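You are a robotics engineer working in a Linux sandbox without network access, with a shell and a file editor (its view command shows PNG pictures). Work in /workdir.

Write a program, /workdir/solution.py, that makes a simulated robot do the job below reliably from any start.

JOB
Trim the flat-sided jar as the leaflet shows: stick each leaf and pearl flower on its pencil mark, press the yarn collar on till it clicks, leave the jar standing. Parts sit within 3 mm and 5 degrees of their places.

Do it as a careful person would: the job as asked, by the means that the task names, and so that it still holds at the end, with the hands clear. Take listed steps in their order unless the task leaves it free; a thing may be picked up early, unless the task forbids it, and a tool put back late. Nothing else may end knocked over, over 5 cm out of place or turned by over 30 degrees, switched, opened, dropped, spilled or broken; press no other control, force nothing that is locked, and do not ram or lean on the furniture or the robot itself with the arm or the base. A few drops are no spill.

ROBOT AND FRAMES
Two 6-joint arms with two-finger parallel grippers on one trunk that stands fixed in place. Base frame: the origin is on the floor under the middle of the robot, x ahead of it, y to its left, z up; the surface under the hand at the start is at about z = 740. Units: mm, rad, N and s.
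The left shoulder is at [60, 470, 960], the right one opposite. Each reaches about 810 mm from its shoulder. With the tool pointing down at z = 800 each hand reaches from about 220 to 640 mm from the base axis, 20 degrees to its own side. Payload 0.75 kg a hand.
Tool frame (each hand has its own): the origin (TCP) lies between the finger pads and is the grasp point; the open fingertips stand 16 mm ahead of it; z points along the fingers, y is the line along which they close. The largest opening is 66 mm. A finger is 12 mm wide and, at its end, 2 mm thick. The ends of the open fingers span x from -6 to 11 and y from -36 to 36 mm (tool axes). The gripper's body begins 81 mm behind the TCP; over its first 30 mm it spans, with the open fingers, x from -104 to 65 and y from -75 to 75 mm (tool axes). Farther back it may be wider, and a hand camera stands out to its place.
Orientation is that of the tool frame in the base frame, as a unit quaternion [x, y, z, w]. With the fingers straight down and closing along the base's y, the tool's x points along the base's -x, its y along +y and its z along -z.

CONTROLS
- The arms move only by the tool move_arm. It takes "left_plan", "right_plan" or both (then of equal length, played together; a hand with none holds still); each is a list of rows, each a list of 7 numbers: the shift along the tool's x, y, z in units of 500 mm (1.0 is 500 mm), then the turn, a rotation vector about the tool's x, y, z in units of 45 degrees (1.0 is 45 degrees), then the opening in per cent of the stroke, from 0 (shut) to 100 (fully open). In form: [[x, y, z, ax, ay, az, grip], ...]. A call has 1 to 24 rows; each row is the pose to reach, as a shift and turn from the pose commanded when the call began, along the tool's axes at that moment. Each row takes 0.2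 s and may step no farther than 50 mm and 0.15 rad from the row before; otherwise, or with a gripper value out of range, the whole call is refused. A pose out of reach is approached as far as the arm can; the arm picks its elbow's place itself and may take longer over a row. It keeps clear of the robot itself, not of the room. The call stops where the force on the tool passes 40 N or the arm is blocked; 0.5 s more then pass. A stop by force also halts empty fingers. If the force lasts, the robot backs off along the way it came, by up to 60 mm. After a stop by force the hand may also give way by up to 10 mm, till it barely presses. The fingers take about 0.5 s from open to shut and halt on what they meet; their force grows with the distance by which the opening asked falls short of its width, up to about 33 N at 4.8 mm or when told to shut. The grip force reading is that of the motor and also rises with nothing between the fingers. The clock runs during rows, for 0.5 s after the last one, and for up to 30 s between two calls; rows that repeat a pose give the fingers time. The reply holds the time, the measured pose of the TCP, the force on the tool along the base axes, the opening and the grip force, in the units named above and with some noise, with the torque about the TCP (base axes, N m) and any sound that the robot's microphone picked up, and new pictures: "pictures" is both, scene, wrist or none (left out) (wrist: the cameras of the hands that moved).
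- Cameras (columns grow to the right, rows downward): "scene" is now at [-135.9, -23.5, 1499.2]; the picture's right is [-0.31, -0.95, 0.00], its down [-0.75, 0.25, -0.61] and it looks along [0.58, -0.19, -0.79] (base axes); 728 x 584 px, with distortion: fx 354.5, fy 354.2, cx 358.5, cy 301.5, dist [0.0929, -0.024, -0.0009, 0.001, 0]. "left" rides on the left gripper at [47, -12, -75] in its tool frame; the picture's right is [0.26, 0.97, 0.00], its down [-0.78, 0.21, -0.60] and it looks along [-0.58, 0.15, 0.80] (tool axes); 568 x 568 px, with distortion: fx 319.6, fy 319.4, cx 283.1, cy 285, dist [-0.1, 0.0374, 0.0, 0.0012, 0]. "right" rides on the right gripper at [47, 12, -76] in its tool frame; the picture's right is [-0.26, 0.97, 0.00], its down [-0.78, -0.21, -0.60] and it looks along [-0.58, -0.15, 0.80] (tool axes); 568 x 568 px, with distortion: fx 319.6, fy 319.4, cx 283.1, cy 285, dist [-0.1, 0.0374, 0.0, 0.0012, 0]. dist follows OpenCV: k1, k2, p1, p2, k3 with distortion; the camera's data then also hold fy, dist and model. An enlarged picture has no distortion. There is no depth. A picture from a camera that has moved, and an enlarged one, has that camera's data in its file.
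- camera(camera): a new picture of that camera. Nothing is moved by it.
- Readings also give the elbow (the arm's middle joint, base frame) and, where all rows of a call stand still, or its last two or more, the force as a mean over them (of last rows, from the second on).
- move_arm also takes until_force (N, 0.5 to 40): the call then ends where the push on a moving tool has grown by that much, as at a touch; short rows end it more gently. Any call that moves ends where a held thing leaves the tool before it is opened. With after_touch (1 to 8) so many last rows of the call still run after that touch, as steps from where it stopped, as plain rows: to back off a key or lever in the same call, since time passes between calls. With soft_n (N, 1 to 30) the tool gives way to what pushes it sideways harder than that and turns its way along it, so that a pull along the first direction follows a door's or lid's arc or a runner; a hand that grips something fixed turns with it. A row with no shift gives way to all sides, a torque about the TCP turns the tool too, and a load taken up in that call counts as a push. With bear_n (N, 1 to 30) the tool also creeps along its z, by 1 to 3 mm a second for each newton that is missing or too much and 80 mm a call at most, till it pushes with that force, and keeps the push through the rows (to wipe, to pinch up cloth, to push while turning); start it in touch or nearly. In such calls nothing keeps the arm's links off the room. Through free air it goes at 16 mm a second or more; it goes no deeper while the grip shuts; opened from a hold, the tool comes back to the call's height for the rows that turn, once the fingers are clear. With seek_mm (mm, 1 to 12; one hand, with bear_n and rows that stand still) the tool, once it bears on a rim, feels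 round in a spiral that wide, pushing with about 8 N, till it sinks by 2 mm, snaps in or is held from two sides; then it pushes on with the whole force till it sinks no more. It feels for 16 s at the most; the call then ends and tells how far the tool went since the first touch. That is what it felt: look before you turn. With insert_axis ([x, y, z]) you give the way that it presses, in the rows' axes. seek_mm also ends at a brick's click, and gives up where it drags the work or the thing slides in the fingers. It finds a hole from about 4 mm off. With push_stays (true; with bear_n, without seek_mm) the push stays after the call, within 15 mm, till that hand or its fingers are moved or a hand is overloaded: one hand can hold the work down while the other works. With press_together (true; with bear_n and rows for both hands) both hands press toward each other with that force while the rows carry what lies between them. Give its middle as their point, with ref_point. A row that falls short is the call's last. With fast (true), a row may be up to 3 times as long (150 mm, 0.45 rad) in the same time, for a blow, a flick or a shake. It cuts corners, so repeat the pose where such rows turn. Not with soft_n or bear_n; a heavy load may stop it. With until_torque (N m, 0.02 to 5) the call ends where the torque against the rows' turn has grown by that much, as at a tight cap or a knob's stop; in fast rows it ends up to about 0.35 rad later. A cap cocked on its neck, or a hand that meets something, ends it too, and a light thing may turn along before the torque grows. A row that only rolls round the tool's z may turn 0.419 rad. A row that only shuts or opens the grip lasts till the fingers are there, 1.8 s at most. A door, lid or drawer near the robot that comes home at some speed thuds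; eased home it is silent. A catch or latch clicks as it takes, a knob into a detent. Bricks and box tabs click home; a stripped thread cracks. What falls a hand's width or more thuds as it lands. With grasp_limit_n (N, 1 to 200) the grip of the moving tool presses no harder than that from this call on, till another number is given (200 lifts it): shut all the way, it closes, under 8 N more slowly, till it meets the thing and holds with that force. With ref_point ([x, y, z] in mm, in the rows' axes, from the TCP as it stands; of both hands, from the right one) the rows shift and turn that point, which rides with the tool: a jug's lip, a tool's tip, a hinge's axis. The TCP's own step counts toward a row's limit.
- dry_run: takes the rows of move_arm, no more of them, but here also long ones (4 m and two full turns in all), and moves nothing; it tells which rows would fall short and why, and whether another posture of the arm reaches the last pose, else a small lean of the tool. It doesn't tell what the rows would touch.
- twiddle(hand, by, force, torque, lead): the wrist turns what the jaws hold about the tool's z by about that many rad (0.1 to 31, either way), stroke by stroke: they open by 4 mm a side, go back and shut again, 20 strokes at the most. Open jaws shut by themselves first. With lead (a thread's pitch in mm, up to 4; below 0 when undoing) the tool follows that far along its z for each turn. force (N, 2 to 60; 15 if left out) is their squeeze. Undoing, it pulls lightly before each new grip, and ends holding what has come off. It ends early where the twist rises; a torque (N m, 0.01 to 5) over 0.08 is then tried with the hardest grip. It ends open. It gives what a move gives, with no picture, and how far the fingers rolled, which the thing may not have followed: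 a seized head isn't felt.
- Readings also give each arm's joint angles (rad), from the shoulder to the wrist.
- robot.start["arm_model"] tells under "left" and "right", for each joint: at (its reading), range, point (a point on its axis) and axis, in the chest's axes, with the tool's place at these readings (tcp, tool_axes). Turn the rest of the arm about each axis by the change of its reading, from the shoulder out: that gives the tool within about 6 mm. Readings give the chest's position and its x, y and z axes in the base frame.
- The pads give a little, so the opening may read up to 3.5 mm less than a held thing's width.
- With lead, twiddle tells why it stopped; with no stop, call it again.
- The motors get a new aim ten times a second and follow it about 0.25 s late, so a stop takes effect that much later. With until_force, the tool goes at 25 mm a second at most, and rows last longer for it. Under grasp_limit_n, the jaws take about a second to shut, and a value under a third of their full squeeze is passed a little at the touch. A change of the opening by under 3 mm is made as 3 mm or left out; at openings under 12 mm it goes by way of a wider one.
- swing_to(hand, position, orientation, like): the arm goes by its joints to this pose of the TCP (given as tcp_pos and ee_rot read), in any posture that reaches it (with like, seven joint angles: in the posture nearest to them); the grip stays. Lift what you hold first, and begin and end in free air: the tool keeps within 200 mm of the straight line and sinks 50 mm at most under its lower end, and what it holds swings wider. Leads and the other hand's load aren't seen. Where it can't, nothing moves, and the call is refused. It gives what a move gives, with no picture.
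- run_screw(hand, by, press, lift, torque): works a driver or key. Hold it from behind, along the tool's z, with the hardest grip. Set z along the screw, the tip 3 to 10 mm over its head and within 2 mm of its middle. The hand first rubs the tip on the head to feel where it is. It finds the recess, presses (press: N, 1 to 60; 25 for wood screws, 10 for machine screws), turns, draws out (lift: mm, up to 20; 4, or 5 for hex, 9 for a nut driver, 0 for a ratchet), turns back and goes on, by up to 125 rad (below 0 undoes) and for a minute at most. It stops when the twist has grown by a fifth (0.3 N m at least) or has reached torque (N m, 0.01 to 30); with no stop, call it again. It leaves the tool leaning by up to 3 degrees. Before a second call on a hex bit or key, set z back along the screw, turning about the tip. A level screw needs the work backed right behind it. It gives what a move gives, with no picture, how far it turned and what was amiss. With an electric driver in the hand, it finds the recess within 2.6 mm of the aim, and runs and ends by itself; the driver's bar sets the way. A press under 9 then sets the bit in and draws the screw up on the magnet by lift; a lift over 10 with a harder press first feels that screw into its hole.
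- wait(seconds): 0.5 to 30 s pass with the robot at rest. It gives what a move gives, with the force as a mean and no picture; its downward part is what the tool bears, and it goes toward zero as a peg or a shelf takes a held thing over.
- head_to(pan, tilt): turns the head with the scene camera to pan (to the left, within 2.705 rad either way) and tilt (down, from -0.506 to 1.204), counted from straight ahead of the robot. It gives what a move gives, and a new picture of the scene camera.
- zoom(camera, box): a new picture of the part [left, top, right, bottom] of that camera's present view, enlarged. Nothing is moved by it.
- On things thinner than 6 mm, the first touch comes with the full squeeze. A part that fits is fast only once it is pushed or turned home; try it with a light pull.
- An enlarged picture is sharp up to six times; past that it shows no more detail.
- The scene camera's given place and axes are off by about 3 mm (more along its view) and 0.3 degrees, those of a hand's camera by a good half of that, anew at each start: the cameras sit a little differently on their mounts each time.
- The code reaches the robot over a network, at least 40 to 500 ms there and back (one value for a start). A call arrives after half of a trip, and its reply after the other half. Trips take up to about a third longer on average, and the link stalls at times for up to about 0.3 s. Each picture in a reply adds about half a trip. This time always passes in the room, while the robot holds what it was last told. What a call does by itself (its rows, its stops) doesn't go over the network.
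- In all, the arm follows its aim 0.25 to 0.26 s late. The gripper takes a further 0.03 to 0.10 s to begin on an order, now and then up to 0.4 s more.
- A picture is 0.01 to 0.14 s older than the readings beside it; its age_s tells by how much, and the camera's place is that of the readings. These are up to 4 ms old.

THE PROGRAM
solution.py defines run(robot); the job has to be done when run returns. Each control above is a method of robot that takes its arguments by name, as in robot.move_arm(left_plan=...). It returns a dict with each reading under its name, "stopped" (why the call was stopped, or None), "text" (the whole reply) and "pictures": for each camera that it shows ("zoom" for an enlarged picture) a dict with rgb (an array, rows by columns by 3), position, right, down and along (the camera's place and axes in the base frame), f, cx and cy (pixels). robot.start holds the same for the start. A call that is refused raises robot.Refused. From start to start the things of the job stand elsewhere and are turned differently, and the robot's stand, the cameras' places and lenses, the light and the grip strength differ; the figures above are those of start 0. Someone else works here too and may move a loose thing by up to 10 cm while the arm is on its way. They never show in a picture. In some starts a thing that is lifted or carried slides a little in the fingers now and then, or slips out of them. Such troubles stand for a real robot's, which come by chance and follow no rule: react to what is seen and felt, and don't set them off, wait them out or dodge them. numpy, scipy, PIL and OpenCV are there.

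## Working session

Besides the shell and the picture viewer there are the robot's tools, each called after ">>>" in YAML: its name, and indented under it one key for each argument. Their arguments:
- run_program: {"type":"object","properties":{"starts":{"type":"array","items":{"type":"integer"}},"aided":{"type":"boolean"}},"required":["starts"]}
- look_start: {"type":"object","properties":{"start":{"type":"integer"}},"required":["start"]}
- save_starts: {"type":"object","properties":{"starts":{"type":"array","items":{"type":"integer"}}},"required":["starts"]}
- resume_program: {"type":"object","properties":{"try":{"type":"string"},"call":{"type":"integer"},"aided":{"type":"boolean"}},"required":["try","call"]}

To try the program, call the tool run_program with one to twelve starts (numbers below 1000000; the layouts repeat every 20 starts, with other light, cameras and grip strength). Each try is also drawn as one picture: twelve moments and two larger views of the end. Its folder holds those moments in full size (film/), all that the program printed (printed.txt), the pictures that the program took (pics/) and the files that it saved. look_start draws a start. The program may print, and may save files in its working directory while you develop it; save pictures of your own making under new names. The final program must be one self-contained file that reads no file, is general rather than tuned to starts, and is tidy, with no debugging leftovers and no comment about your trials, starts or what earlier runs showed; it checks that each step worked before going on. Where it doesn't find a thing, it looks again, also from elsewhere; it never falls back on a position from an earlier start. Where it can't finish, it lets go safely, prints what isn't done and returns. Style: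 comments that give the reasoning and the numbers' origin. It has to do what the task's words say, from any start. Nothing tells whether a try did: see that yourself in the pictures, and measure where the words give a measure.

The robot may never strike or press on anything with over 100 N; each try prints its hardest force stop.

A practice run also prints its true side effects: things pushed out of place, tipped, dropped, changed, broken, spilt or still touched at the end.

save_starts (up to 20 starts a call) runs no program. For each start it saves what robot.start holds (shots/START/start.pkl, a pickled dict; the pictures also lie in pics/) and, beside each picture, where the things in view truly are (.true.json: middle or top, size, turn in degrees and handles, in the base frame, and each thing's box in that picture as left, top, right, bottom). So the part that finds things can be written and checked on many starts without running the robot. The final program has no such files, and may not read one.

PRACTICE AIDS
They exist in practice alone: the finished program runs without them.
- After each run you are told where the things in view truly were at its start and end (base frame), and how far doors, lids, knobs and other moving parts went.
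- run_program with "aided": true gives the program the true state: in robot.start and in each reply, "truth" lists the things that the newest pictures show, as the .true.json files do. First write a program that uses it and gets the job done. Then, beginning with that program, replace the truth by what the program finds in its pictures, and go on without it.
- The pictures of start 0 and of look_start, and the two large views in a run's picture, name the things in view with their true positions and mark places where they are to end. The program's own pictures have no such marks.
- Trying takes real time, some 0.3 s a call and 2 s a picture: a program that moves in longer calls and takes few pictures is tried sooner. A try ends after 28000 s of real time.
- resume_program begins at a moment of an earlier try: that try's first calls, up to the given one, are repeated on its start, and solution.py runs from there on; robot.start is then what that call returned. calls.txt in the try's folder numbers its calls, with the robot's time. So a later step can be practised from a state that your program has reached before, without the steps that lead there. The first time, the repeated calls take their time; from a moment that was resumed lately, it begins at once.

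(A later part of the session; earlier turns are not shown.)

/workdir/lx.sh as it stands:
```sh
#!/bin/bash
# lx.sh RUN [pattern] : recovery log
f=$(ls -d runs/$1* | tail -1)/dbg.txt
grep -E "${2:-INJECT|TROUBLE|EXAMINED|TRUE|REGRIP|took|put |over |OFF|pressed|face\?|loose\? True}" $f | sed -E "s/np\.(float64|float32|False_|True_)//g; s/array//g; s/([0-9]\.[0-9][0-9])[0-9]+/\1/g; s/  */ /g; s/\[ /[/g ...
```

```bash
cd /workdir && sed -n 300,620p src/g_job.py; cat src/dev.py src/x13.py
```

```text
        dbg('  put', self.robot.n, arm.opening, arm.force)
        arm.jaws(arm.opening + 16)
        arm.held = None
        part.put(T @ held, (5, 5, 3, 0.1))
        arm.move(hovering(T), step=10)

    def set_right(self, part, place):
        """Gets a part to lie flat and face up where its arm can take it to its place. The other arm helps if it is nearer."""
        owner, table = self.arms[part.shape is FLOWER], self.table
        for _ in range(7):
            far = {arm: norm((part.middle - arm.points[1])[:2]) for arm in self.arms}
            for arm in sorted((arm for arm in self.arms if far[arm] < 780), key=lambda arm: max(far[arm], 590) - (arm is owner)):
                self.examine(arm, part)
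                if arm is owner and part.T[2, 2] > 0.999:
                    direct = choose_grip(arm, table, part, part.T, place, WIDTHS[part.shape] + 14)
                    if direct and (direct[0] > 2 or norm(gap(part.T, place)[:3]) < 7):
                        return
                plan = choose_regrip(arm, owner, table, part)
                if plan:
                    T, spot, opening = plan
                    dbg(' REGRIP', self.robot.n, arm.name, 'lean %.0f to %.0f' % tuple(np.degrees(np.arcsin([T[2, 0], spot[2, 0]]))), spot[:3, 3], round(opening), 'room', table.finger_room(T, part, opening))
                    self.distrust_neighbours(part)
                    arm.jaws(opening)
                    self.take_part(arm, part, self.hover_over(arm, part, T), opening)
                    self.put_down(arm, spot)
                    break
            else:
                raise Trouble('no hand can get at a part')
        raise Trouble('a part will not lie face up')

    def grip_for(self, arm, part, place):
        found = choose_grip(arm, self.table, part, part.T, place, WIDTHS[part.shape] + 14)
        if found is None:
            raise Trouble(f'the {arm.name} arm cannot reach a part or its place')
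        return found[1:]

    # ---- leaves and flowers

    def look_round(self, arm, part):
        """A slanted look, which with the one from above gives the part's height. Glitter may glare from one side."""
        for side in (0, 45, -45):
            V = arm.view(part.T[:3, 3], 175, 30, side)
            if arm.posture(V) is not None:
                self.alone(arm).travel(V, self.over)
                if arm.see(part, others=self.others(part)):
                    return
        raise Trouble('a part is not where it was')

    def note_post(self, part):
        """The hand's camera tells better than the head's where the post under a part is."""
        for _, T in self.table.posts:
            if norm(gap(T, part.T)[:2]) < 12 and abs(gap(T, part.T)[2]) < 6:
                T[:2, 3] = part.T[:2, 3]

    def look_with(self, arm, points):
        """A picture of the held part and the points. It tells anew how the part sits in the fingers."""
        self.check_grip(arm)
        part, held = arm.held
        picture = arm.look_at(np.vstack([apply(arm.tool @ held, part.shape.cloud), points]), 6)
        if part.shape is not FLOWER:
            slack = 0.05 if part.shape is COLLAR else 0.003
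            fit = recognise(picture, part.shape, arm.tool @ held, np.array([1, 1, 0.4, slack, slack, 0.06]), 6)
            slid = gap(arm.tool @ held, fit.T) if fit else np.zeros(6)
            dbg('  in hand', self.robot.n, fit and (slid * [1, 1, 1, 57, 57, 57], round(fit.share, 2)))
            if norm(slid[:3]) > 2.6 or (part.shape is LEAF and abs(slid[5]) > 0.085):
                arm.held = (part, inv(arm.tool) @ fit.T)
        picture.hide(apply(arm.tool @ arm.held[1], part.shape.cloud * 1.15))
        return picture

    def set_part(self, arm, k, grip, aside):
        """Carries the held part to mark k, lets it go there and hovers over it."""
        jar, part = self.jar, arm.held[0]
        for _ in range(2):
            before = jar.T
            arm.travel(hovering(jar.T @ MARKS[k] @ grip), OVER_PARTS)
            if arm.see(jar, self.look_with(arm, apply(jar.T @ MARKS[k], ring(34, 0)))) is None:
                raise Trouble('the jar is not where it was')
            if norm(gap(before, jar.T)[:3]) < 8:
                break
        held = arm.held[1]
        T = jar.T @ MARKS[k] @ grip
        lies = T @ held
        miss = gap(lies, jar.T @ MARKS[k] @ shift(*aside, 0))
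        T = shift(*miss[:2], 0.4 + max(miss[2], -0.5)) @ about(T, lies[:3, 3], turn([0, 0, miss[5]]))
        arm.approach(T, within=0.9)
        self.check_grip(arm)
        dbg('  set', self.robot.n, arm.force)
        arm.jaws(WIDTHS[part.shape] + 4.5)
        arm.held = None
        part.put(jar.T @ MARKS[k], (3, 3, 0.3, 0.15))
        self.rise(arm, T)

    def rise(self, arm, T):
        arm.follow(arm.solve([raised(T, 4), raised(T, 12), raised(T, 28), hovering(T)], arm.q))

    def check_part(self, arm, part, k):
        """Where the part lies in the frame of mark k, from one picture of both it and the jar."""
        jar = self.jar
        jar.put(pose(jar.T[:3, :3], [*jar.T[:2, 3], TABLE + 50]), (3, 3, 0.3, 0.03))
        picture = arm.look_at(apply(jar.T @ MARKS[k], ring(42, 0)), 0)
        if arm.see(part, picture, self.others(part)) is None:
            raise Trouble('a part is not where it was put')
        picture.hide(apply(part.T, part.shape.cloud * 1.2))
        if arm.see(jar, picture) is None:
            raise Trouble('the jar is not where it was')
        off = inv(jar.T @ MARKS[k]) @ part.T
        dbg(' OFF', k, off[:3, 3], heading(off))
        return off

    def stick(self, k):
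        shape, arm = PARTS[k], self.arms[PARTS[k] is FLOWER]
        self.lay_jar()
        jar, part = self.jar, self.loose(shape, self.jar.T @ MARKS[k])
        dbg('STICK', k, self.robot.n, arm.reply['clock'])
        self.watch_jar(arm, jar.T @ MARKS[k] @ top_grip(0), always=False)
        if self.troubles:
            self.set_right(part, jar.T @ MARKS[k])
        else:
            self.look_round(arm, part)
        self.note_post(part)
        P, grip = self.grip_for(arm, part, jar.T @ MARKS[k])
        arm.travel(hovering(P @ grip), OVER_PARTS)
        rest, picture = part.rest, arm.look_at(part.middle, shape.radius + 12)
        if arm.see(part, picture, self.others(part)) is None or part.rest is not rest:
            self.table.failed_grips.append(P @ grip)
            raise Trouble('a part is not where it was')
        if shape is LEAF and self.pattern is None:
            self.pattern = glitter(picture, part.T)
        level = LEVELS[abs(LEVELS - part.T[2, 3]).argmin()]
        dbg('  level', part.T[2, 3])
        rest.prior[2, 3], rest.spread[2] = level + shape.middle[2], 0.4
        arm.locate(part)
        self.note_post(part)
        part.T = part.T @ pose(rot_z(shape.period * round(wrap(heading(P) - heading(part.T)) / shape.period)))
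        off = inv(jar.T @ MARKS[k]) @ part.T
        if norm(off[:2, 3]) < 6:
            off = self.check_part(arm, part, k)
        for tries, (far, turned) in enumerate(GOOD_ENOUGH, 1):
            if norm(off[:2, 3]) < far and abs(wrap(heading(off), shape.period)) < turned:
                break
            if tries == len(GOOD_ENOUGH):
                raise Trouble('a part will not lie on its mark')
            self.distrust_neighbours(part)
            fetched = part.T[2, 3] < TABLE + 40
            self.take_part(arm, part, part.T @ grip, WIDTHS[shape] + (14 if fetched else 4.5))
            self.set_part(arm, k, grip, -arm.habit * [fetched, 1])
            off = self.check_part(arm, part, k)
            arm.habit += 0.45 * np.clip(off[:2, 3], -2.5, 2.5) * [fetched, 1]
        self.press_part(arm, part, k, grip)

    def distrust_neighbours(self, part):
        """A finger that goes between two leaves can shear the stuck one off, so that one is to be pressed again."""
        self.doubted |= {k for k, T in self.jar.shape.stuck.items() if norm(gap(self.jar.T @ T, part.T)[:3]) < 22.5}

    def unstick(self, k):
        self.table.things.append(Thing(PARTS[k], self.jar.T @ self.jar.shape.stuck.pop(k), (3, 3, 0.3, 0.15)))

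    def press_part(self, arm, part, k, grip):
        top = part.T @ shift(0, 0, part.shape.cloud[:, 2].max()) @ grip
        arm.jaws(0)
        presses = []
        for force in (7, 4.5):
            arm.approach(raised(top, 0.7), within=1.3)
            presses.append(arm.push(force))
        dbg('  pressed', self.robot.n, [(pressed, gap(top, T)[:3]) for pressed, T in presses])
        self.rise(arm, top)
        off = self.check_part(arm, part, k)
        if not any(pressed > 5 and abs(gap(top, T)[2]) < 3.5 for pressed, T in presses):
            raise Trouble('a part was not pressed on')
        if norm(off[:2, 3]) > 2.9 or abs(wrap(heading(off), part.shape.period)) > 4.8:
            raise Trouble('a part slid from its mark when it was pressed')
        self.jar.shape.stuck[k] = MARKS[k] @ off
        self.table.things.remove(part)

    def check_trim(self):
        """With the jar standing, a part that did not stick has fallen off."""
        jar, missing = self.jar, set(self.jar.shape.stuck)
        for arm in self.arms[::-1]:
            for V in self.jar_views(arm)[:3]:
                self.alone(arm).travel(V, OVER_JAR)
                picture = arm.look_at(apply(jar.T, jar.shape.cloud), 20)
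                fit = arm.see(jar, picture)
                if fit is None:
                    raise Trouble('the jar is not where it was')
                if not fit.face_shown:
                    continue
                fits = {k: Fit([picture], PARTS[k], jar.T @ jar.shape.stuck[k], [1, 1, 1, 0.02, 0.02, 0.02], (3, 2, 1, 0.7))
                        for k in missing}
                dbg('  trim', self.robot.n, [(k, round(f.share, 2), round(f.pearls, 2)) for k, f in fits.items()])
                missing = {k for k in missing if not fits[k].good}
                if not missing:
                    return
        for k in missing:
            del jar.shape.stuck[k]
        raise Trouble('a part has come off the jar')

    # ---- the collar

    def bring_collar(self, arm, collar):
        """Slips the collar over the neck and presses it down while it is still held."""
        jar = self.jar
        P, grip = self.grip_for(arm, collar, jar.T @ SEAT)
        arm.jaws(66)
        collar.T = P
        self.take_part(arm, collar, self.hover_over(arm, collar, P @ grip), 66)
        for _ in range(3):
            arm.travel(hovering(jar.T @ SEAT @ grip, COLLAR), OVER_JAR + 10)
            if arm.see(jar, self.look_with(arm, apply(jar.T, jar.shape.cloud))) is None:
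                raise Trouble('the jar is not where it was')
            T = jar.T @ SEAT @ grip
            T = shift(*gap(T @ arm.held[1], jar.T @ SEAT)[:3]) @ T
            arm.approach(raised(T, 20), within=1.0)
            self.check_grip(arm)
            arm.move(raised(T, 1), step=4)
            dbg('  on neck', gap(T, arm.tool)[:3], arm.force, arm.heard)
            if gap(T, arm.tool)[2] < 8:
                break
            arm.move(raised(T, 30), step=8)
        else:
            raise Trouble('the collar will not go over the neck')
        self.push_till_click(arm, (12, 18, 24, 29))
        arm.jaws(66)
        arm.held = None
        arm.move(raised(T, 40), step=8)

    def push_till_click(self, arm, forces):
        for force in forces:
            if not self.collar_on:
                pressed, T = arm.push(force, ramp=2)
                dbg('  push', force, pressed, T[:3, 3], arm.heard)
                self.collar_on = 'snap' in arm.heard or 'click' in arm.heard

    def press_collar(self):
        self.stand_jar()
        arm, jar, table = self.left, self.jar, self.table
        dbg('COLLAR', self.robot.n, arm.reply['clock'])
        self.watch_jar(arm, jar.T @ neck_grip(0, 90))
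        seat = jar.T @ SEAT
        if not any(thing.shape is COLLAR for thing in table.things) and all(norm(place - seat[:3, 3]) > 15 for place in table.disproved):
            table.things.append(Thing(COLLAR, raised(seat, 5), (3, 3, 5, 0.1)))
        collar = self.loose(COLLAR, seat)
        self.set_right(collar, seat)
        arm.heard = ''
        if norm(gap(collar.T, seat)[:3]) > 7:
            self.bring_collar(arm, collar)
        if not self.collar_on:
            collar.T = jar.T @ SEAT
            T = collar.T @ self.grip_for(arm, collar, collar.T)[1]
            arm.travel(raised(T, 40), OVER_JAR + 10)
            arm.jaws(45)
            arm.approach(raised(T, 14), within=1.5)
            self.push_till_click(arm, (20, 26, 31))
            arm.move(raised(T, 40), step=10)
        table.things.remove(collar)
        if not self.collar_on:
            raise Trouble('the collar did not click')

    # ---- the whole

    def let_go(self, arm):
        """Sets down what the hand may still hold, opens it and draws it back."""
        thing, held = arm.held or (None, None)
        if thing and thing.shape in WIDTHS and arm.opening > 2:
            arm.move(raised(arm.tool, max(0, self.over - arm.tool[2, 3])))
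            spots = (choose_spot(arm, arm, self.table, thing, held, lean) for lean in (np.degrees(np.arcsin(arm.tool[2, 0])), 0))
            spot = next((spot for spot in spots if spot is not None), None)
            if spot is None:
                raise Trouble('there is no room to put a part down')
            self.put_down(arm, spot)
        elif thing and arm.opening > 20:
            taken = thing.T @ inv(held)
            if norm(gap(taken, arm.tool)[:3]) > 8:
                arm.move(raised(arm.tool, 15))
                arm.move(raised(taken, arm.tool[2, 3] - taken[2, 3] if is_upright(arm.tool @ held) else 15))
                arm.move(taken, step=5)
            arm.jaws(60)
        arm.held = None
        if arm.grip == 0 and arm.opening > 1.5:
            arm.jaws(arm.opening + 10)
        if not arm.parked and arm.tool[2, 3] < self.over:
            T = backed(arm.tool)
            arm.move(T if arm.posture(T) is not None else raised(arm.tool, 30), step=12)

    def left_to_do(self):
        names = ['leaf'] * 3 + ['flower'] * 4
        return ([f'{name} {k + 1}' for k, name in enumerate(names) if self.jar is None or k not in self.jar.shape.stuck]
                + ['the collar'] * (not self.collar_on))

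    def work(self):
        """Does the next step till none is left. After any trouble the hands are cleared and all is looked for anew."""
        troubles, fresh = self.troubles, False
        for _ in range(45):
            if not self.left_to_do() or troubles.count(self.left_to_do()) == 9:
                break
            try:
                if not fresh:
                    for arm in self.arms:
                        self.let_go(arm)
                    self.survey(pan=(0, 0.15, -0.15)[len(troubles) % 3])
                    fresh = True
                if self.doubted and not any(thing.T[2, 3] > TABLE + 40 for thing in self.table.things):
                    self.unstick(self.doubted.pop())
                bare = [k for k in range(7) if k not in self.jar.shape.stuck]
                self.stick(bare[0]) if bare else self.press_collar()
                self.table.disproved.clear()
                self.table.failed_grips.clear()
            except (Trouble, self.robot.Refused) as trouble:
                print('Looking again:', trouble)
                dbg('TROUBLE', self.robot.n, trouble)
                troubles.append(self.left_to_do())
                fresh = False
        for arm in self.arms:
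            for clear in (lambda: self.let_go(arm), arm.park):
                try:
                    clear()
                except (Trouble, self.robot.Refused) as trouble:
                    print('While clearing the hands:', trouble)
        print('Not done: ' + ', '.join(self.left_to_do()) if self.left_to_do() else 'The jar is trimmed.')
        dbg('END', self.robot.n, self.left.reply['clock'], np.degrees(self.left.offsets), np.degrees(self.right.offsets))


import builtins, pickle
np.set_printoptions(precision=2, suppress=True, linewidth=200)
_f = open('dbg.txt', 'w')
def dbg(*a, **k): builtins.print(*a, **k, file=_f, flush=True)
def truth(r, name): return [t for t in r['truth'] if name in t['name']]
def show(a, t=''):
    T = a.tool; r = a.reply
    dbg(t, r['clock'], T[:3, 3], np.degrees(rotvec(T[:3, :3] @ DOWN.T)), 'F', a.force, 'M', r[a.name+'_ft_torque'], 'g', a.opening, r[a.name + '_grip_force'], 'c-q', np.round((a.aim - a.q) * 1000, 1), r['stopped'] or '', [l for l in r['text'].split('\n') if 'ound' in l or 'click' in l])
def szoom(robot, P, w=50):
    s = Picture(robot.start['pictures']['scene']) if 'scene' in robot.start['pictures'] else SCENE
    m = s.project(np.array(P, float))
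    return robot.zoom(camera='scene', box=[int(m[0] - w), int(m[1] - w * .8), int(m[0] + w), int(m[1] + w * .8)])
class Rec:
    """records every reply; replays the first n of an earlier record"""
    def __init__(s, robot, replay=None, n=0):
        s.robot = robot; s.Refused = getattr(robot, 'Refused', RuntimeError); s.old = []
        s.out = open('rec.pkl', 'wb'); s.n = 0
        if replay:
            f = open(replay + '/rec.pkl', 'rb')
            try:
                while len(s.old) <= n: s.old.append(pickle.load(f))
            except EOFError: pass
            first = s.old.pop(0); s.start = unpack(first[2]); pickle.dump(first, s.out)
        else:
            s.start = robot.start; pickle.dump(('start', {}, pack(s.start)), s.out)
    def __getattr__(s, name):
        def call(**k):
            s.n += 1
            if s.old:
                item = s.old.pop(0)
                if item[0] != name: raise RuntimeError(f'replay diverged at {s.n}: {item[0]} vs {name}')
                pickle.dump(item, s.out); s.out.flush()
                if item[2] is None: raise s.Refused('replayed')
                return unpack(item[2])
            try: r = getattr(s.robot, name)(**k)
            except s.Refused as e:
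                dbg('REFUSED', name, e); pickle.dump((name, k, None), s.out); raise
            pickle.dump((name, k, pack(r)), s.out); s.out.flush()
            return r
        return call
def pack(r):
    r = dict(r); r['pictures'] = {c: dict(p, rgb=cv2.imencode('.png', np.asarray(p['rgb']))[1]) for c, p in (r.get('pictures') or {}).items()}; return r
def unpack(r):
    r = dict(r); r['pictures'] = {c: dict(p, rgb=cv2.imdecode(p['rgb'], 1)) for c, p in r['pictures'].items()}; return r
def records(path):
    f = open(path + '/rec.pkl', 'rb')
    try:
        while True: yield pickle.load(f)
    except EOFError: pass
def run(robot):
    rng = np.random.default_rng(int(abs(robot.start['left_tcp_pos'][0]) * 10) + SEED)
    dropped = set()
    def drop(job, arm, key, goal):
        if key in dropped or arm.tool[2, 3] > TABLE + 58: return
        dropped.add(key)
        a = arm.tool
        for _ in range(50):
            f = 0.02 if rng.random() < 0.25 else rng.uniform(0, 0.95)
            p = a[:3, 3] + (goal - a[:3, 3]) * f; p[2] = rng.uniform(850, 875) + 50 * (key == 'collar')
            T = pose(rot_z(rng.uniform(0, 360)) @ rot_y(rng.uniform(-75, -40) if key != 'collar' else rng.uniform(-50, 20)) @ DOWN, p)
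            if arm.postures([T]) is not None and job.table.clears(T, None): break
        arm.travel(T, p[2] + 15)
        arm.jaws(66)
        dbg('INJECT', job.robot.n, key, p)
        raise Trouble('injected')
    set_part, look_with, examine = Job.set_part, Job.look_with, Job.examine
    def my_set(job, arm, k, grip, aside):
        try: drop(job, arm, k, (job.jar.T @ MARKS[k])[:3, 3])
        except Trouble:
            arm.held = None; raise
        set_part(job, arm, k, grip, aside)
    take_part = Job.take_part
    def my_take(job, arm, part, T, opening):
        take_part(job, arm, part, T, opening)
        if part.shape is COLLAR and part.T[2, 2] > .999:
            try: drop(job, arm, 'collar', job.jar.middle)
            except Trouble:
                arm.held = None; raise
    def my_examine(job, arm, part):
        try: examine(job, arm, part)
        finally:
            r = job.robot.camera(camera=arm.name) if 'truth' in robot.start else {}
            for t in r.get('truth', []):
                if norm(np.array(t.get('centre', [0, 0, 0])) - part.middle) < 25 and 'board' not in t['name']:
                    dbg(' TRUE', {k: v for k, v in t.items() if k not in ('box', 'size', 'handles')})
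    Job.set_part, Job.take_part, Job.examine = my_set, my_take, my_examine
    Job(Rec(robot)).work()
SEED = 0
```

```bash
cd /workdir && ./lx.sh 038_start100 | tail -40; echo ======; ./lx.sh 038_start105 | tail -40
```

```text
 TRUE {name: glitter leaf, centre: [345.0, 24.0, 742.0], yaw: -178.0, tilt: 180, foot_top_z: [740.0, 744.0]}
 REGRIP 107 left lean -30 to 52 [316.27 163.68 775.47] 19 room 4
 over 111 [0.46 -0.28 -0.61] 1.0
TROUBLE 112 a pose is out of the left arms reach
 face? 0.99 0.21
 EXAMINED 128 left 1 [344.74 22.18 741.85] [-0. 0. -1.] 2 1.50 [0.05 1.45]
 TRUE {name: glitter leaf, centre: [345.0, 24.0, 742.0], yaw: -178.0, tilt: 180, foot_top_z: [740.0, 744.0]}
 REGRIP 129 left lean -30 to 52 [316.27 163.68 775.47] 19 room 4
 over 133 [0.62 -0.08 -0.8] 1.0
TROUBLE 134 a pose is out of the left arms reach
 face? 0.99 0.22
 EXAMINED 150 left 1 [344.48 21.87 741.85] [-0. 0. -1.] 2 1.50 [0.05 1.63]
 TRUE {name: glitter leaf, centre: [345.0, 24.0, 742.0], yaw: -178.0, tilt: 180, foot_top_z: [740.0, 744.0]}
 REGRIP 151 left lean -30 to 52 [316.27 163.68 775.47] 19 room 4
 over 155 [0.32 -0.12 -0.58] 1.0
TROUBLE 156 a pose is out of the left arms reach
 face? 0.99 0.22
 EXAMINED 172 left 1 [344.32 21.65 741.85] [-0. 0. -1.] 1 1.50 [0.01 0.25]
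 TRUE {name: glitter leaf, centre: [345.0, 24.0, 742.0], yaw: -178.0, tilt: 180, foot_top_z: [740.0, 744.0]}
 REGRIP 173 left lean -30 to 52 [316.27 163.68 775.47] 19 room 4
 over 177 [0.3 0.02 -0.62] 1.0
TROUBLE 178 a pose is out of the left arms reach
 face? 0.99 0.22
 EXAMINED 194 left 1 [344.18 21.64 741.85] [-0. 0. -1.] 1 1.50 [0.03 0.97]
 TRUE {name: glitter leaf, centre: [345.0, 24.0, 742.0], yaw: -178.0, tilt: 180, foot_top_z: [740.0, 744.0]}
 REGRIP 195 left lean -30 to 52 [316.27 163.68 775.47] 19 room 4
 over 199 [0.49 -0.09 -0.66] 1.0
TROUBLE 200 a pose is out of the left arms reach
 face? 0.99 0.21
 EXAMINED 216 left 1 [344.06 21.42 741.85] [-0. 0. -1.] 1 1.50 [0.03 1.]
 TRUE {name: glitter leaf, centre: [345.0, 24.0, 742.0], yaw: -178.0, tilt: 180, foot_top_z: [740.0, 744.0]}
 REGRIP 217 left lean -30 to 52 [316.27 163.68 775.47] 19 room 4
 over 221 [0.41 -0.04 -0.65] 1.0
TROUBLE 222 a pose is out of the left arms reach
 face? 0.99 0.23
 EXAMINED 238 left 1 [343.84 21.08 741.85] [-0. 0. -1.] 2 1.49 [0.01 0.29]
 TRUE {name: glitter leaf, centre: [345.0, 24.0, 742.0], yaw: -178.0, tilt: 180, foot_top_z: [740.0, 744.0]}
 REGRIP 239 left lean -30 to 52 [328.27 175.68 775.47] 19 room 4
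 over 243 [0.48 0.34 -0.69] 1.0
TROUBLE 244 a pose is out of the left arms reach
======
 loose? True 2 [383.52 0.32 795.17] 0.42 0.73 0.00
 face? 0.89 0.01
 face? 0.89 0.06
 EXAMINED 485 right 2 [382.51 3.37 792.8] [0. -0. -1.] 47 0.81 [-3.94 0.7]
 TRUE {name: glitter leaf, centre: [367.0, 10.0, 792.0], yaw: -68.0, tilt: 0, foot_top_z: [790.0, 794.0]}
 REGRIP 486 right lean 30 to -66 [410.54 -338.67 772.46] 23 room 4
 over 490 [-0.59 -0.56 -0.04] 0.47
TROUBLE 490 a part is not where it was
 loose? True 2 [383.92 -0.13 795.21] 0.42 0.75 0.00
 face? 0.89 0.02
 face? 0.89 0.04
 EXAMINED 519 right 2 [382.15 3.39 792.8] [0. -0. -1.] 45 0.78 [-4.63 1.15]
 TRUE {name: glitter leaf, centre: [367.0, 10.0, 792.0], yaw: -68.0, tilt: 0, foot_top_z: [790.0, 794.0]}
 REGRIP 520 right lean 51 to -66 [410.63 -338.52 772.46] 23 room 0.80
 over 523 [0.02 -2.33 -0.07] 0.27
TROUBLE 523 a part is not where it was
 loose? True 2 [370.65 15.87 798.01] 0.42 0.81 1.00
 face? 0.55 0.20
 EXAMINED 552 right 2 [373.95 -0.4 798.02] [0.88 -0.01 0.47] -6 0.74 [-0.27 -0.93]
 TRUE {name: glitter leaf, centre: [350.0, -3.0, 792.0], yaw: 131.0, tilt: 0, foot_top_z: [790.0, 794.0]}
 TRUE {name: glitter leaf, centre: [367.0, 10.0, 792.0], yaw: -68.0, tilt: 0, foot_top_z: [790.0, 794.0]}
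 REGRIP 553 right lean -15 to 45 [415.45 -345.83 770.78] 23 room 3.73
 over 557 [1.32 2.64 -0.22] 0.33
TROUBLE 557 a part is not where it was
 loose? True 2 [383.45 0.22 795.18] 0.42 0.73 0.00
 face? 0.89 0.00
 face? 0.89 0.03
 EXAMINED 586 right 2 [382.03 3.2 792.8] [0. -0. -1.] 44 0.79 [-4.3 0.99]
 TRUE {name: glitter leaf, centre: [367.0, 10.0, 792.0], yaw: -68.0, tilt: 0, foot_top_z: [790.0, 794.0]}
 REGRIP 587 right lean 45 to -66 [410.58 -338.6 772.46] 23 room 1.78
 over 591 [-0.13 -0.28 -0.02] 0.43
TROUBLE 591 a part is not where it was
 loose? True 2 [383.86 -0.18 795.26] 0.42 0.75 0.00
 face? 0.89 0.01
 face? 0.89 0.04
 EXAMINED 621 right 2 [382.2 3.27 792.8] [0. -0. -1.] 56 0.79 [-4.69 1.17]
 TRUE {name: glitter leaf, centre: [367.0, 10.0, 792.0], yaw: -68.0, tilt: 0, foot_top_z: [790.0, 794.0]}
 REGRIP 622 right lean 15 to -66 [410.29 -339.1 772.65] 23 room 3.76
 over 626 [1.36 0.66 0.34] 0.39
TROUBLE 626 a part is not where it was
```

```bash
cd /workdir && cat rp.py rx.py off.py mc.py | head -170
```

```text
# replays a run with its own solution.py and stores the arguments of each recognise call in see.pkl
import sys,glob,os,pickle,runpy
for a in sys.argv[1:]:
    d=os.path.abspath(glob.glob(f'/workdir/runs/{a}*')[0]); os.makedirs('/tmp/rp%d'%os.getpid(),exist_ok=True); os.chdir('/tmp/rp%d'%os.getpid())
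    G={}; exec(open(d+'/solution.py').read(),G); out=[]; old=G['recognise']
    class N: Refused=RuntimeError
    rob=G['Rec'](N(),d,10**6)
    def rec(p,shape,T,spread,reach,*o):
        f=old(p,shape,T,spread,reach,*o)
        out.append(dict(n=rob.n,T=p.T.copy(),clear=G['cv2'].imencode('.png',p.clear.astype('uint8'))[1],cast=p.cast,shape={G['LEAF']:'LEAF',G['FLOWER']:'FLOWER',G['COLLAR']:'COLLAR'}.get(shape,'JAR'),stuck=dict(getattr(shape,'stuck',{})),expected=T,spread=spread,reach=reach,found=f and f.T)); return f
    G['recognise']=rec; G['print']=lambda *a:0
    try: G['Job'](rob).work()
    except Exception as e: print(a,repr(e))
    pickle.dump(out,open(d+'/see.pkl','wb')); print(a,len(out),rob.n)
# replays an x13 run with its own solution.py; stores the pictures of each examination in exam.pkl
import sys,glob,os,pickle
for a in sys.argv[1:]:
    d=os.path.abspath(glob.glob(f'/workdir/runs/{a}*')[0]); os.makedirs('/tmp/rp%d'%os.getpid(),exist_ok=True); os.chdir('/tmp/rp%d'%os.getpid())
    G={}; exec(open(d+'/solution.py').read(),G); out=[]; np=G['np']; cv2=G['cv2']
    class N: Refused=RuntimeError; start=next(G['records'](d))[2]
    Rec=G['Rec']; rob=Rec(N(),d,10**6); G['Rec']=lambda r:rob; G['print']=lambda *a:0
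    ex=G['Job'].examine; look=G['Arm'].look; cur=[None]
    def mylook(s,box=None):
        p=look(s,box)
        if cur[0] is not None: cur[0]['pics'].append(dict(n=rob.n,T=p.T.copy(),cast=p.cast,clear=cv2.imencode('.png',p.clear.astype('uint8'))[1]))
        return p
    def myex(job,arm,part):
        c=cur[0]=dict(pics=[],shape={G['LEAF']:'LEAF',G['FLOWER']:'FLOWER',G['COLLAR']:'COLLAR'}[part.shape],prior=part.middle,others=job.others(part),pattern=job.pattern,T=None,arm=arm.name)
        try: ex(job,arm,part); c['T']=part.T
        finally:
            cur[0]=None; nxt=rob.old[0][2] if rob.old else {}
            tr=[t for t in (nxt or {}).get('truth',[]) if 'centre' in t and 'board' not in t['name'] and 'jar' not in t['name']]
            c['truth']=min(tr,key=lambda t:np.linalg.norm(t['centre']-part.middle)) if tr else None; out.append(c)
    G['Arm'].look=mylook; G['Job'].examine=myex
    try: G['run'](N())
    except Exception as e: print(a,repr(e))
    pickle.dump(out,open(d+'/exam.pkl','wb')); print(a,len(out),rob.n)
import glob,sys,os
for f in sorted(glob.glob('/workdir/src/[a-w]_*.py')): exec(open(f).read())
exec(open('/workdir/src/dev.py').read().replace("open('dbg.txt', 'w')","sys.stdout"))
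import json,time
class R: pass
def load(n):
    r=R(); r.start=pickle.load(open(f'/workdir/shots/{n}/start.pkl','rb'))
    th={}
    for c in('scene','left','right'):
        for t in json.load(open(f'/workdir/shots/{n}/pics/000_{c}.true.json'))['things']: th[(t['name'],tuple(t['centre']))]=t
    return r,list(th.values())
def replies(d): return [r for n,k,r in records(glob.glob(f'/workdir/runs/{d}*')[0]) if r and r['pictures'] and n!='start']
def pic(r): return Picture(list(unpack(r)['pictures'].values())[0])
def draw(p,fits,size=400,box=None):
    im=p.rgb.copy(); im[p.clear<.5]=im[p.clear<.5]//2+np.uint8([40,0,40]); s=3; im=cv2.resize(im,None,fx=s,fy=s,interpolation=cv2.INTER_CUBIC); U=[]
    for f in fits:
        P,N,K,S,_,O,F,V=measure(p,f.shape,f.T,f.shape.cell); U.append(p.project(P))
    if box and U:
        u=np.vstack(U); c=(u.min(0)+u.max(0))/2*s; h=np.ptp(u,axis=0).max()*s*box/2
    else: c=np.array(im.shape[1::-1])/2; h=c.max()
    k=size/(2*h); im=cv2.warpAffine(cv2.GaussianBlur(im,(0,0),max(.4/k,.3)),np.array([[k,0,(h-c[0])*k],[0,k,(h-c[1])*k]]),(size,size))
    for f in fits:
        P,N,K,S,_,O,F,V=measure(p,f.shape,f.T,f.shape.cell)
        for u,ok in zip((((p.project(P)+.5)*s-.5)+h-c)*k,F&(abs(O-f.swell*(K!=LINE))<2*S+.1)): cv2.circle(im,tuple(int(round(x)) for x in u),1,(0,255,0) if ok else (255,0,0),-1)
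    return im
def save(ims,cols,out='/workdir/pics/m.png'):
    ims=list(ims)
    while len(ims)%cols: ims.append(0*ims[0])
    cv2.imwrite(out,np.vstack([np.hstack(ims[i:i+cols]) for i in range(0,len(ims),cols)])[...,::-1])

def cases(d,shape=None,ns=None):
    d=glob.glob(f'/workdir/runs/{d}*')[0]; C=[c for c in pickle.load(open(d+'/see.pkl','rb')) if shape in(None,c['shape']) and (ns is None or c['n'] in ns)]
    want={c['n'] for c in C}; R={i:r for i,(n,k,r) in enumerate(records(d)) if i in want}
    for c in C:
        p=pic(R[c['n']]); p.T=c['T']; p.cast=c['cast']; p.clear=cv2.imdecode(c['clear'],0).astype(np.float32)
        sh=Jar() if c['shape']=='JAR' else globals()[c['shape']]
        if c['shape']=='JAR':
            sh.stuck=c['stuck']
            if '/023_' in d:
                sh.stuck={k:shift(0,1,0)@T for k,T in sh.stuck.items()}
                for key in('expected','found'): c[key]=None if c[key] is None else c[key]@shift(0,-1,0)
        yield c,p,sh
def exams(d):
    d=glob.glob(f'/workdir/runs/{d}*')[0]; C=pickle.load(open(d+'/exam.pkl','rb'))
    want={p['n'] for c in C for p in c['pics']}; R={i:r for i,(n,k,r) in enumerate(records(d)) if i in want}
    for c in C:
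        P=[]
        for q in c['pics']:
            p=pic(R[q['n']]); p.T=q['T']; p.cast=q['cast']; p.clear=cv2.imdecode(q['clear'],0).astype(np.float32); p.n=q['n']; P.append(p)
        yield c,P,globals()[c['shape']]
# python3 mc.py SIZE COLS dir:i,j,k[:crop]   (montage of recorded pictures, by CALL number) -> pics/m.png
from off import *
size,cols=int(sys.argv[1]),int(sys.argv[2]); ims=[]
for a in sys.argv[3:]:
    d,w,*c=a.split(':'); w=[int(i) for i in w.split(',')]; P={i:r for i,(n,k,r) in enumerate(records(glob.glob(f'runs/{d}*')[0])) if i in w}
    for i in w:
        p=list(unpack(P[i])['pictures'].values())[0]['rgb']
        if c:
            x,y,s=[float(v) for v in c[0].split(',')]; H,W=p.shape[:2]; p=p[int(max(y-s/2,0)*H):int((y+s/2)*H),int(max(x-s/2,0)*W):int((x+s/2)*W)]
        im=cv2.resize(p,(size,size),interpolation=cv2.INTER_AREA); cv2.putText(im,str(i),(3,14),0,.5,(255,255,0),1); ims.append(im)
save(ims,cols)
```

```bash
cd /workdir && ./lx.sh 038_start105 | head -75 | cut -c1-140
```

```text
 took 66 9.0 10.80 [2.48 0. 16.66] [0.6 0. 2.8]
INJECT 68 0 [394.55 125.67 855.27]
TROUBLE 68 injected
 face? 0.99 0.98
 face? 0.77 0.82
 EXAMINED 87 left 1 [364.01 108.91 759.85] [-0. -0. 1.] 30 1.31 [-3.41 0.92]
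 TRUE {name: glitter leaf, centre: [360.0, 110.0, 760.0], yaw: -150.0, tilt: 0, foot_top_z: [758.0, 762.0]}
 took 93 8.6 10.81 [3.54 0.01 16.4] [-1.5 2.9 5.]
 OFF 0 [0.5 -0.51 0.14] -3.88
 took 102 9.0 10.80 [3.46 0. 16.22] [-2.8 5.9 2.5]
 OFF 0 [0.27 0.69 -0.11] 0.08
 pressed 120 [((9.5), ([0.85, -0.02, -1.08])), ((9.4), ([0.57, 0.07, -1.17]))]
 OFF 0 [0.22 0.73 -0.2] 0.15
 face? 0.99 0.95
 face? 0.75 0.93
 EXAMINED 131 left 1 [455.86 112.02 771.85] [-0. -0. 1.] 74 1.35 [-0.66 0.19]
 TRUE {name: glitter leaf, centre: [452.0, 113.0, 772.0], yaw: -106.0, tilt: 0, foot_top_z: [770.0, 774.0]}
 REGRIP 132 left lean 0 to 0 [394.68 175.75 774.5] 36 room 4
 over 136 [1.5 0.23 -0.29] 1.0
 took 139 24.5 27.81 [3.14 0.01 16.39] [0.5 1. 3.8]
 put 142 24.5 [0.8 0.8 2.]
 face? 0.99 0.98
 face? 0.74 0.96
 EXAMINED 153 left 1 [396.38 175.87 759.85] [0. -0. 1.] 50 1.28 [1.37 -0.4]
 TRUE {name: glitter leaf, centre: [392.0, 178.0, 760.0], yaw: 50.0, tilt: 0, foot_top_z: [758.0, 762.0]}
 took 160 8.3 10.81 [2.8 -0.01 16.41] [-1.5 2.6 6.3]
INJECT 162 1 [385.54 131.08 865.96]
TROUBLE 162 injected
 face? 0.99 0.86
 face? 0.77 0.96
 EXAMINED 178 left 1 [363.81 87.82 759.85] [-0. -0. 1.] 21 1.27 [-2.98 1.16]
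 TRUE {name: glitter leaf, centre: [360.0, 88.0, 760.0], yaw: -159.0, tilt: 0, foot_top_z: [758.0, 762.0]}
 took 184 8.6 10.80 [3.64 0. 17.76] [-0.8 1.3 6.5]
 OFF 1 [0.64 0.13 0.06] -3.07
 pressed 198 [((10.9), ([0.26, 0.64, -1.06])), ((9.4), ([0.34, 1.14, -1.26]))]
 OFF 1 [0.54 0.15 -0.19] -3.01
 face? 0.99 0.96
 face? 0.75 0.96
 EXAMINED 208 left 1 [518.47 94.56 771.85] [0. 0. 1.] 74 1.33 [-0.48 -1.21]
 TRUE {name: glitter leaf, centre: [514.0, 96.0, 772.0], yaw: -106.0, tilt: 0, foot_top_z: [770.0, 774.0]}
 REGRIP 209 left lean 0 to 0 [406.68 199.75 774.5] 36 room 4
 over 212 [0.6 0.17 -0.24] 1.0
 took 215 24.8 27.80 [3.24 0. 16.14] [3.8 -3.2 5.7]
 put 219 24.5 [0.8 0.3 1.5]
 face? 0.99 0.98
 face? 0.75 0.96
 EXAMINED 230 left 1 [405.17 201.21 759.85] [-0. -0. 1.] 50 1.28 [-0.28 -0.94]
 TRUE {name: glitter leaf, centre: [400.0, 203.0, 760.0], yaw: 50.0, tilt: 0, foot_top_z: [758.0, 762.0]}
 took 237 8.6 10.82 [3.92 0.01 16.63] [-2. 0.7 7.]
INJECT 239 2 [401.77 165.32 868.47]
TROUBLE 239 injected
 face? 0.99 0.78
 face? 0.76 0.95
 EXAMINED 256 left 1 [426.51 178.11 759.85] [0. -0. 1.] 34 1.24 [-0.5 -1.7]
 TRUE {name: glitter leaf, centre: [422.0, 179.0, 760.0], yaw: 34.0, tilt: 0, foot_top_z: [758.0, 762.0]}
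 took 263 8.6 10.81 [3.73 0.01 16.41] [-2.5 2.6 7.9]
 OFF 2 [1.19 -1.43 -0.2] 0.36
 pressed 278 [((12.6), ([0.24, -0.54, -0.87])), ((13.0), ([0.02, -0.03, -0.94]))]
 OFF 2 [1.17 -1.43 -0.22] 0.29
 face? 0.99 0.14
 face? 0.77 0.11
 face? 0.73 0.15
 EXAMINED 289 right 2 [439.57 -370.18 772.8] [-0. 0. 1.] -16 1.38 [0.14 4.47]
 TRUE {name: large pearl flower, centre: [440.0, -368.0, 773.0], yaw: -91.0, tilt: 0, foot_top_z: [770.0, 776.0]}
 took 296 14.0 15.20 [4.49 0. 16.73] [0.2 -0.7 3.4]
INJECT 299 3 [437.99 -343.56 868.81]
TROUBLE 299 injected
 face? 0.99 0.17
 face? 0.78 0.15
 EXAMINED 313 right 2 [453.46 -391.13 760.8] [0. 0. 1.] 7 1.37 [0. 0.]
 TRUE {name: large pearl flower, centre: [454.0, -389.0, 761.0], yaw: 178.0, tilt: 0, foot_top_z: [758.0, 764.0]}
 took 320 14.4 15.20 [2.97 0.01 16.08] [-0.7 -0.1 7.6]
 OFF 3 [-0.34 0.06 0.04] 0.30
 pressed 334 [((11.5), ([-0.14, 0.52, -0.24])), ((6.4), ([1.15, 0.5 , 0.08]))]
 OFF 3 [-0.34 0.09 -0.02] 0.19
```

```bash
cd /workdir && ./lx.sh 038_start105 | sed -n 76,108p | cut -c1-140; grep -n "fell short" -B6 runs/038_start105/dbg.txt | cut -c1-200
```

```text
 face? 0.99 0.17
 face? 0.77 0.11
 face? 0.72 0.11
 EXAMINED 343 right 2 [514.13 -371.31 772.8] [-0. 0. 1.] 8 1.41 [0. -0.]
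 TRUE {name: large pearl flower, centre: [514.0, -370.0, 773.0], yaw: -57.0, tilt: 0, foot_top_z: [770.0, 776.0]}
 took 350 14.0 15.20 [3.72 -0.01 16.96] [0.5 0. 4.2]
INJECT 352 4 [499.14 -320.2 869.55]
TROUBLE 352 injected
 loose? True 2 [383.48 0.34 795.17] 0.42 0.73 0.00
 face? 0.89 0.02
 face? 0.89 0.05
 EXAMINED 381 right 2 [382.67 3.16 792.8] [-0. -0. -1.] 45 0.78 [-3.82 1.]
 TRUE {name: glitter leaf, centre: [367.0, 10.0, 792.0], yaw: -68.0, tilt: 0, foot_top_z: [790.0, 794.0]}
 REGRIP 382 right lean 51 to -66 [410.63 -338.52 772.46] 23 room 2.69
TROUBLE 385 the right arm fell short: out of reach
 loose? True 2 [383.92 -0.12 795.21] 0.42 0.75 0.00
 face? 0.89 0.02
 face? 0.89 0.06
 EXAMINED 415 right 2 [382.4 3.43 792.8] [0. -0. -1.] 42 0.79 [-4.22 0.66]
 TRUE {name: glitter leaf, centre: [367.0, 10.0, 792.0], yaw: -68.0, tilt: 0, foot_top_z: [790.0, 794.0]}
 REGRIP 416 right lean 51 to -66 [410.63 -338.52 772.46] 23 room 2.51
 over 420 [-2.82 -1.37 -0.52] 0.37
TROUBLE 420 a part is not where it was
 loose? True 2 [382.58 -1.8 795.1] 0.43 0.71 1.00
 face? 0.89 0.01
 face? 0.89 0.04
 EXAMINED 450 right 2 [382.68 2.92 792.8] [0. -0. -1.] -15 0.80 [-4.73 0.96]
 TRUE {name: glitter leaf, centre: [367.0, 10.0, 792.0], yaw: -68.0, tilt: 0, foot_top_z: [790.0, 794.0]}
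 REGRIP 451 right lean 51 to -66 [410.63 -338.52 772.46] 23 room 0.89
 over 455 [-2.46 0.44 -0.65] 0.39
TROUBLE 455 a part is not where it was
 loose? True 2 [383.52 0.32 795.17] 0.42 0.73 0.00
 face? 0.89 0.01
778-   fit 3 [382.67   3.16 792.8 ] [0. 0. 1.] 1.7 0.53
779-   face? 0.8952623199403945 0.024266083
780-   face? 0.8933783016366876 0.050901685
781- EXAMINED 381 right 2 [382.67   3.16 792.8 ] [-0. -0. -1.] 45 0.78 [-3.82  1.  ]
782- TRUE {'name': 'glitter leaf', 'centre': [367.0, 10.0, 792.0], 'yaw': -68.0, 'tilt': 0, 'foot_top_z': [790.0, 794.0]}
783- REGRIP 382 right lean 51 to -66 [ 410.63 -338.52  772.46] 23 room 2.6914587725478585
784:TROUBLE 385 the right arm fell short: out of reach
```

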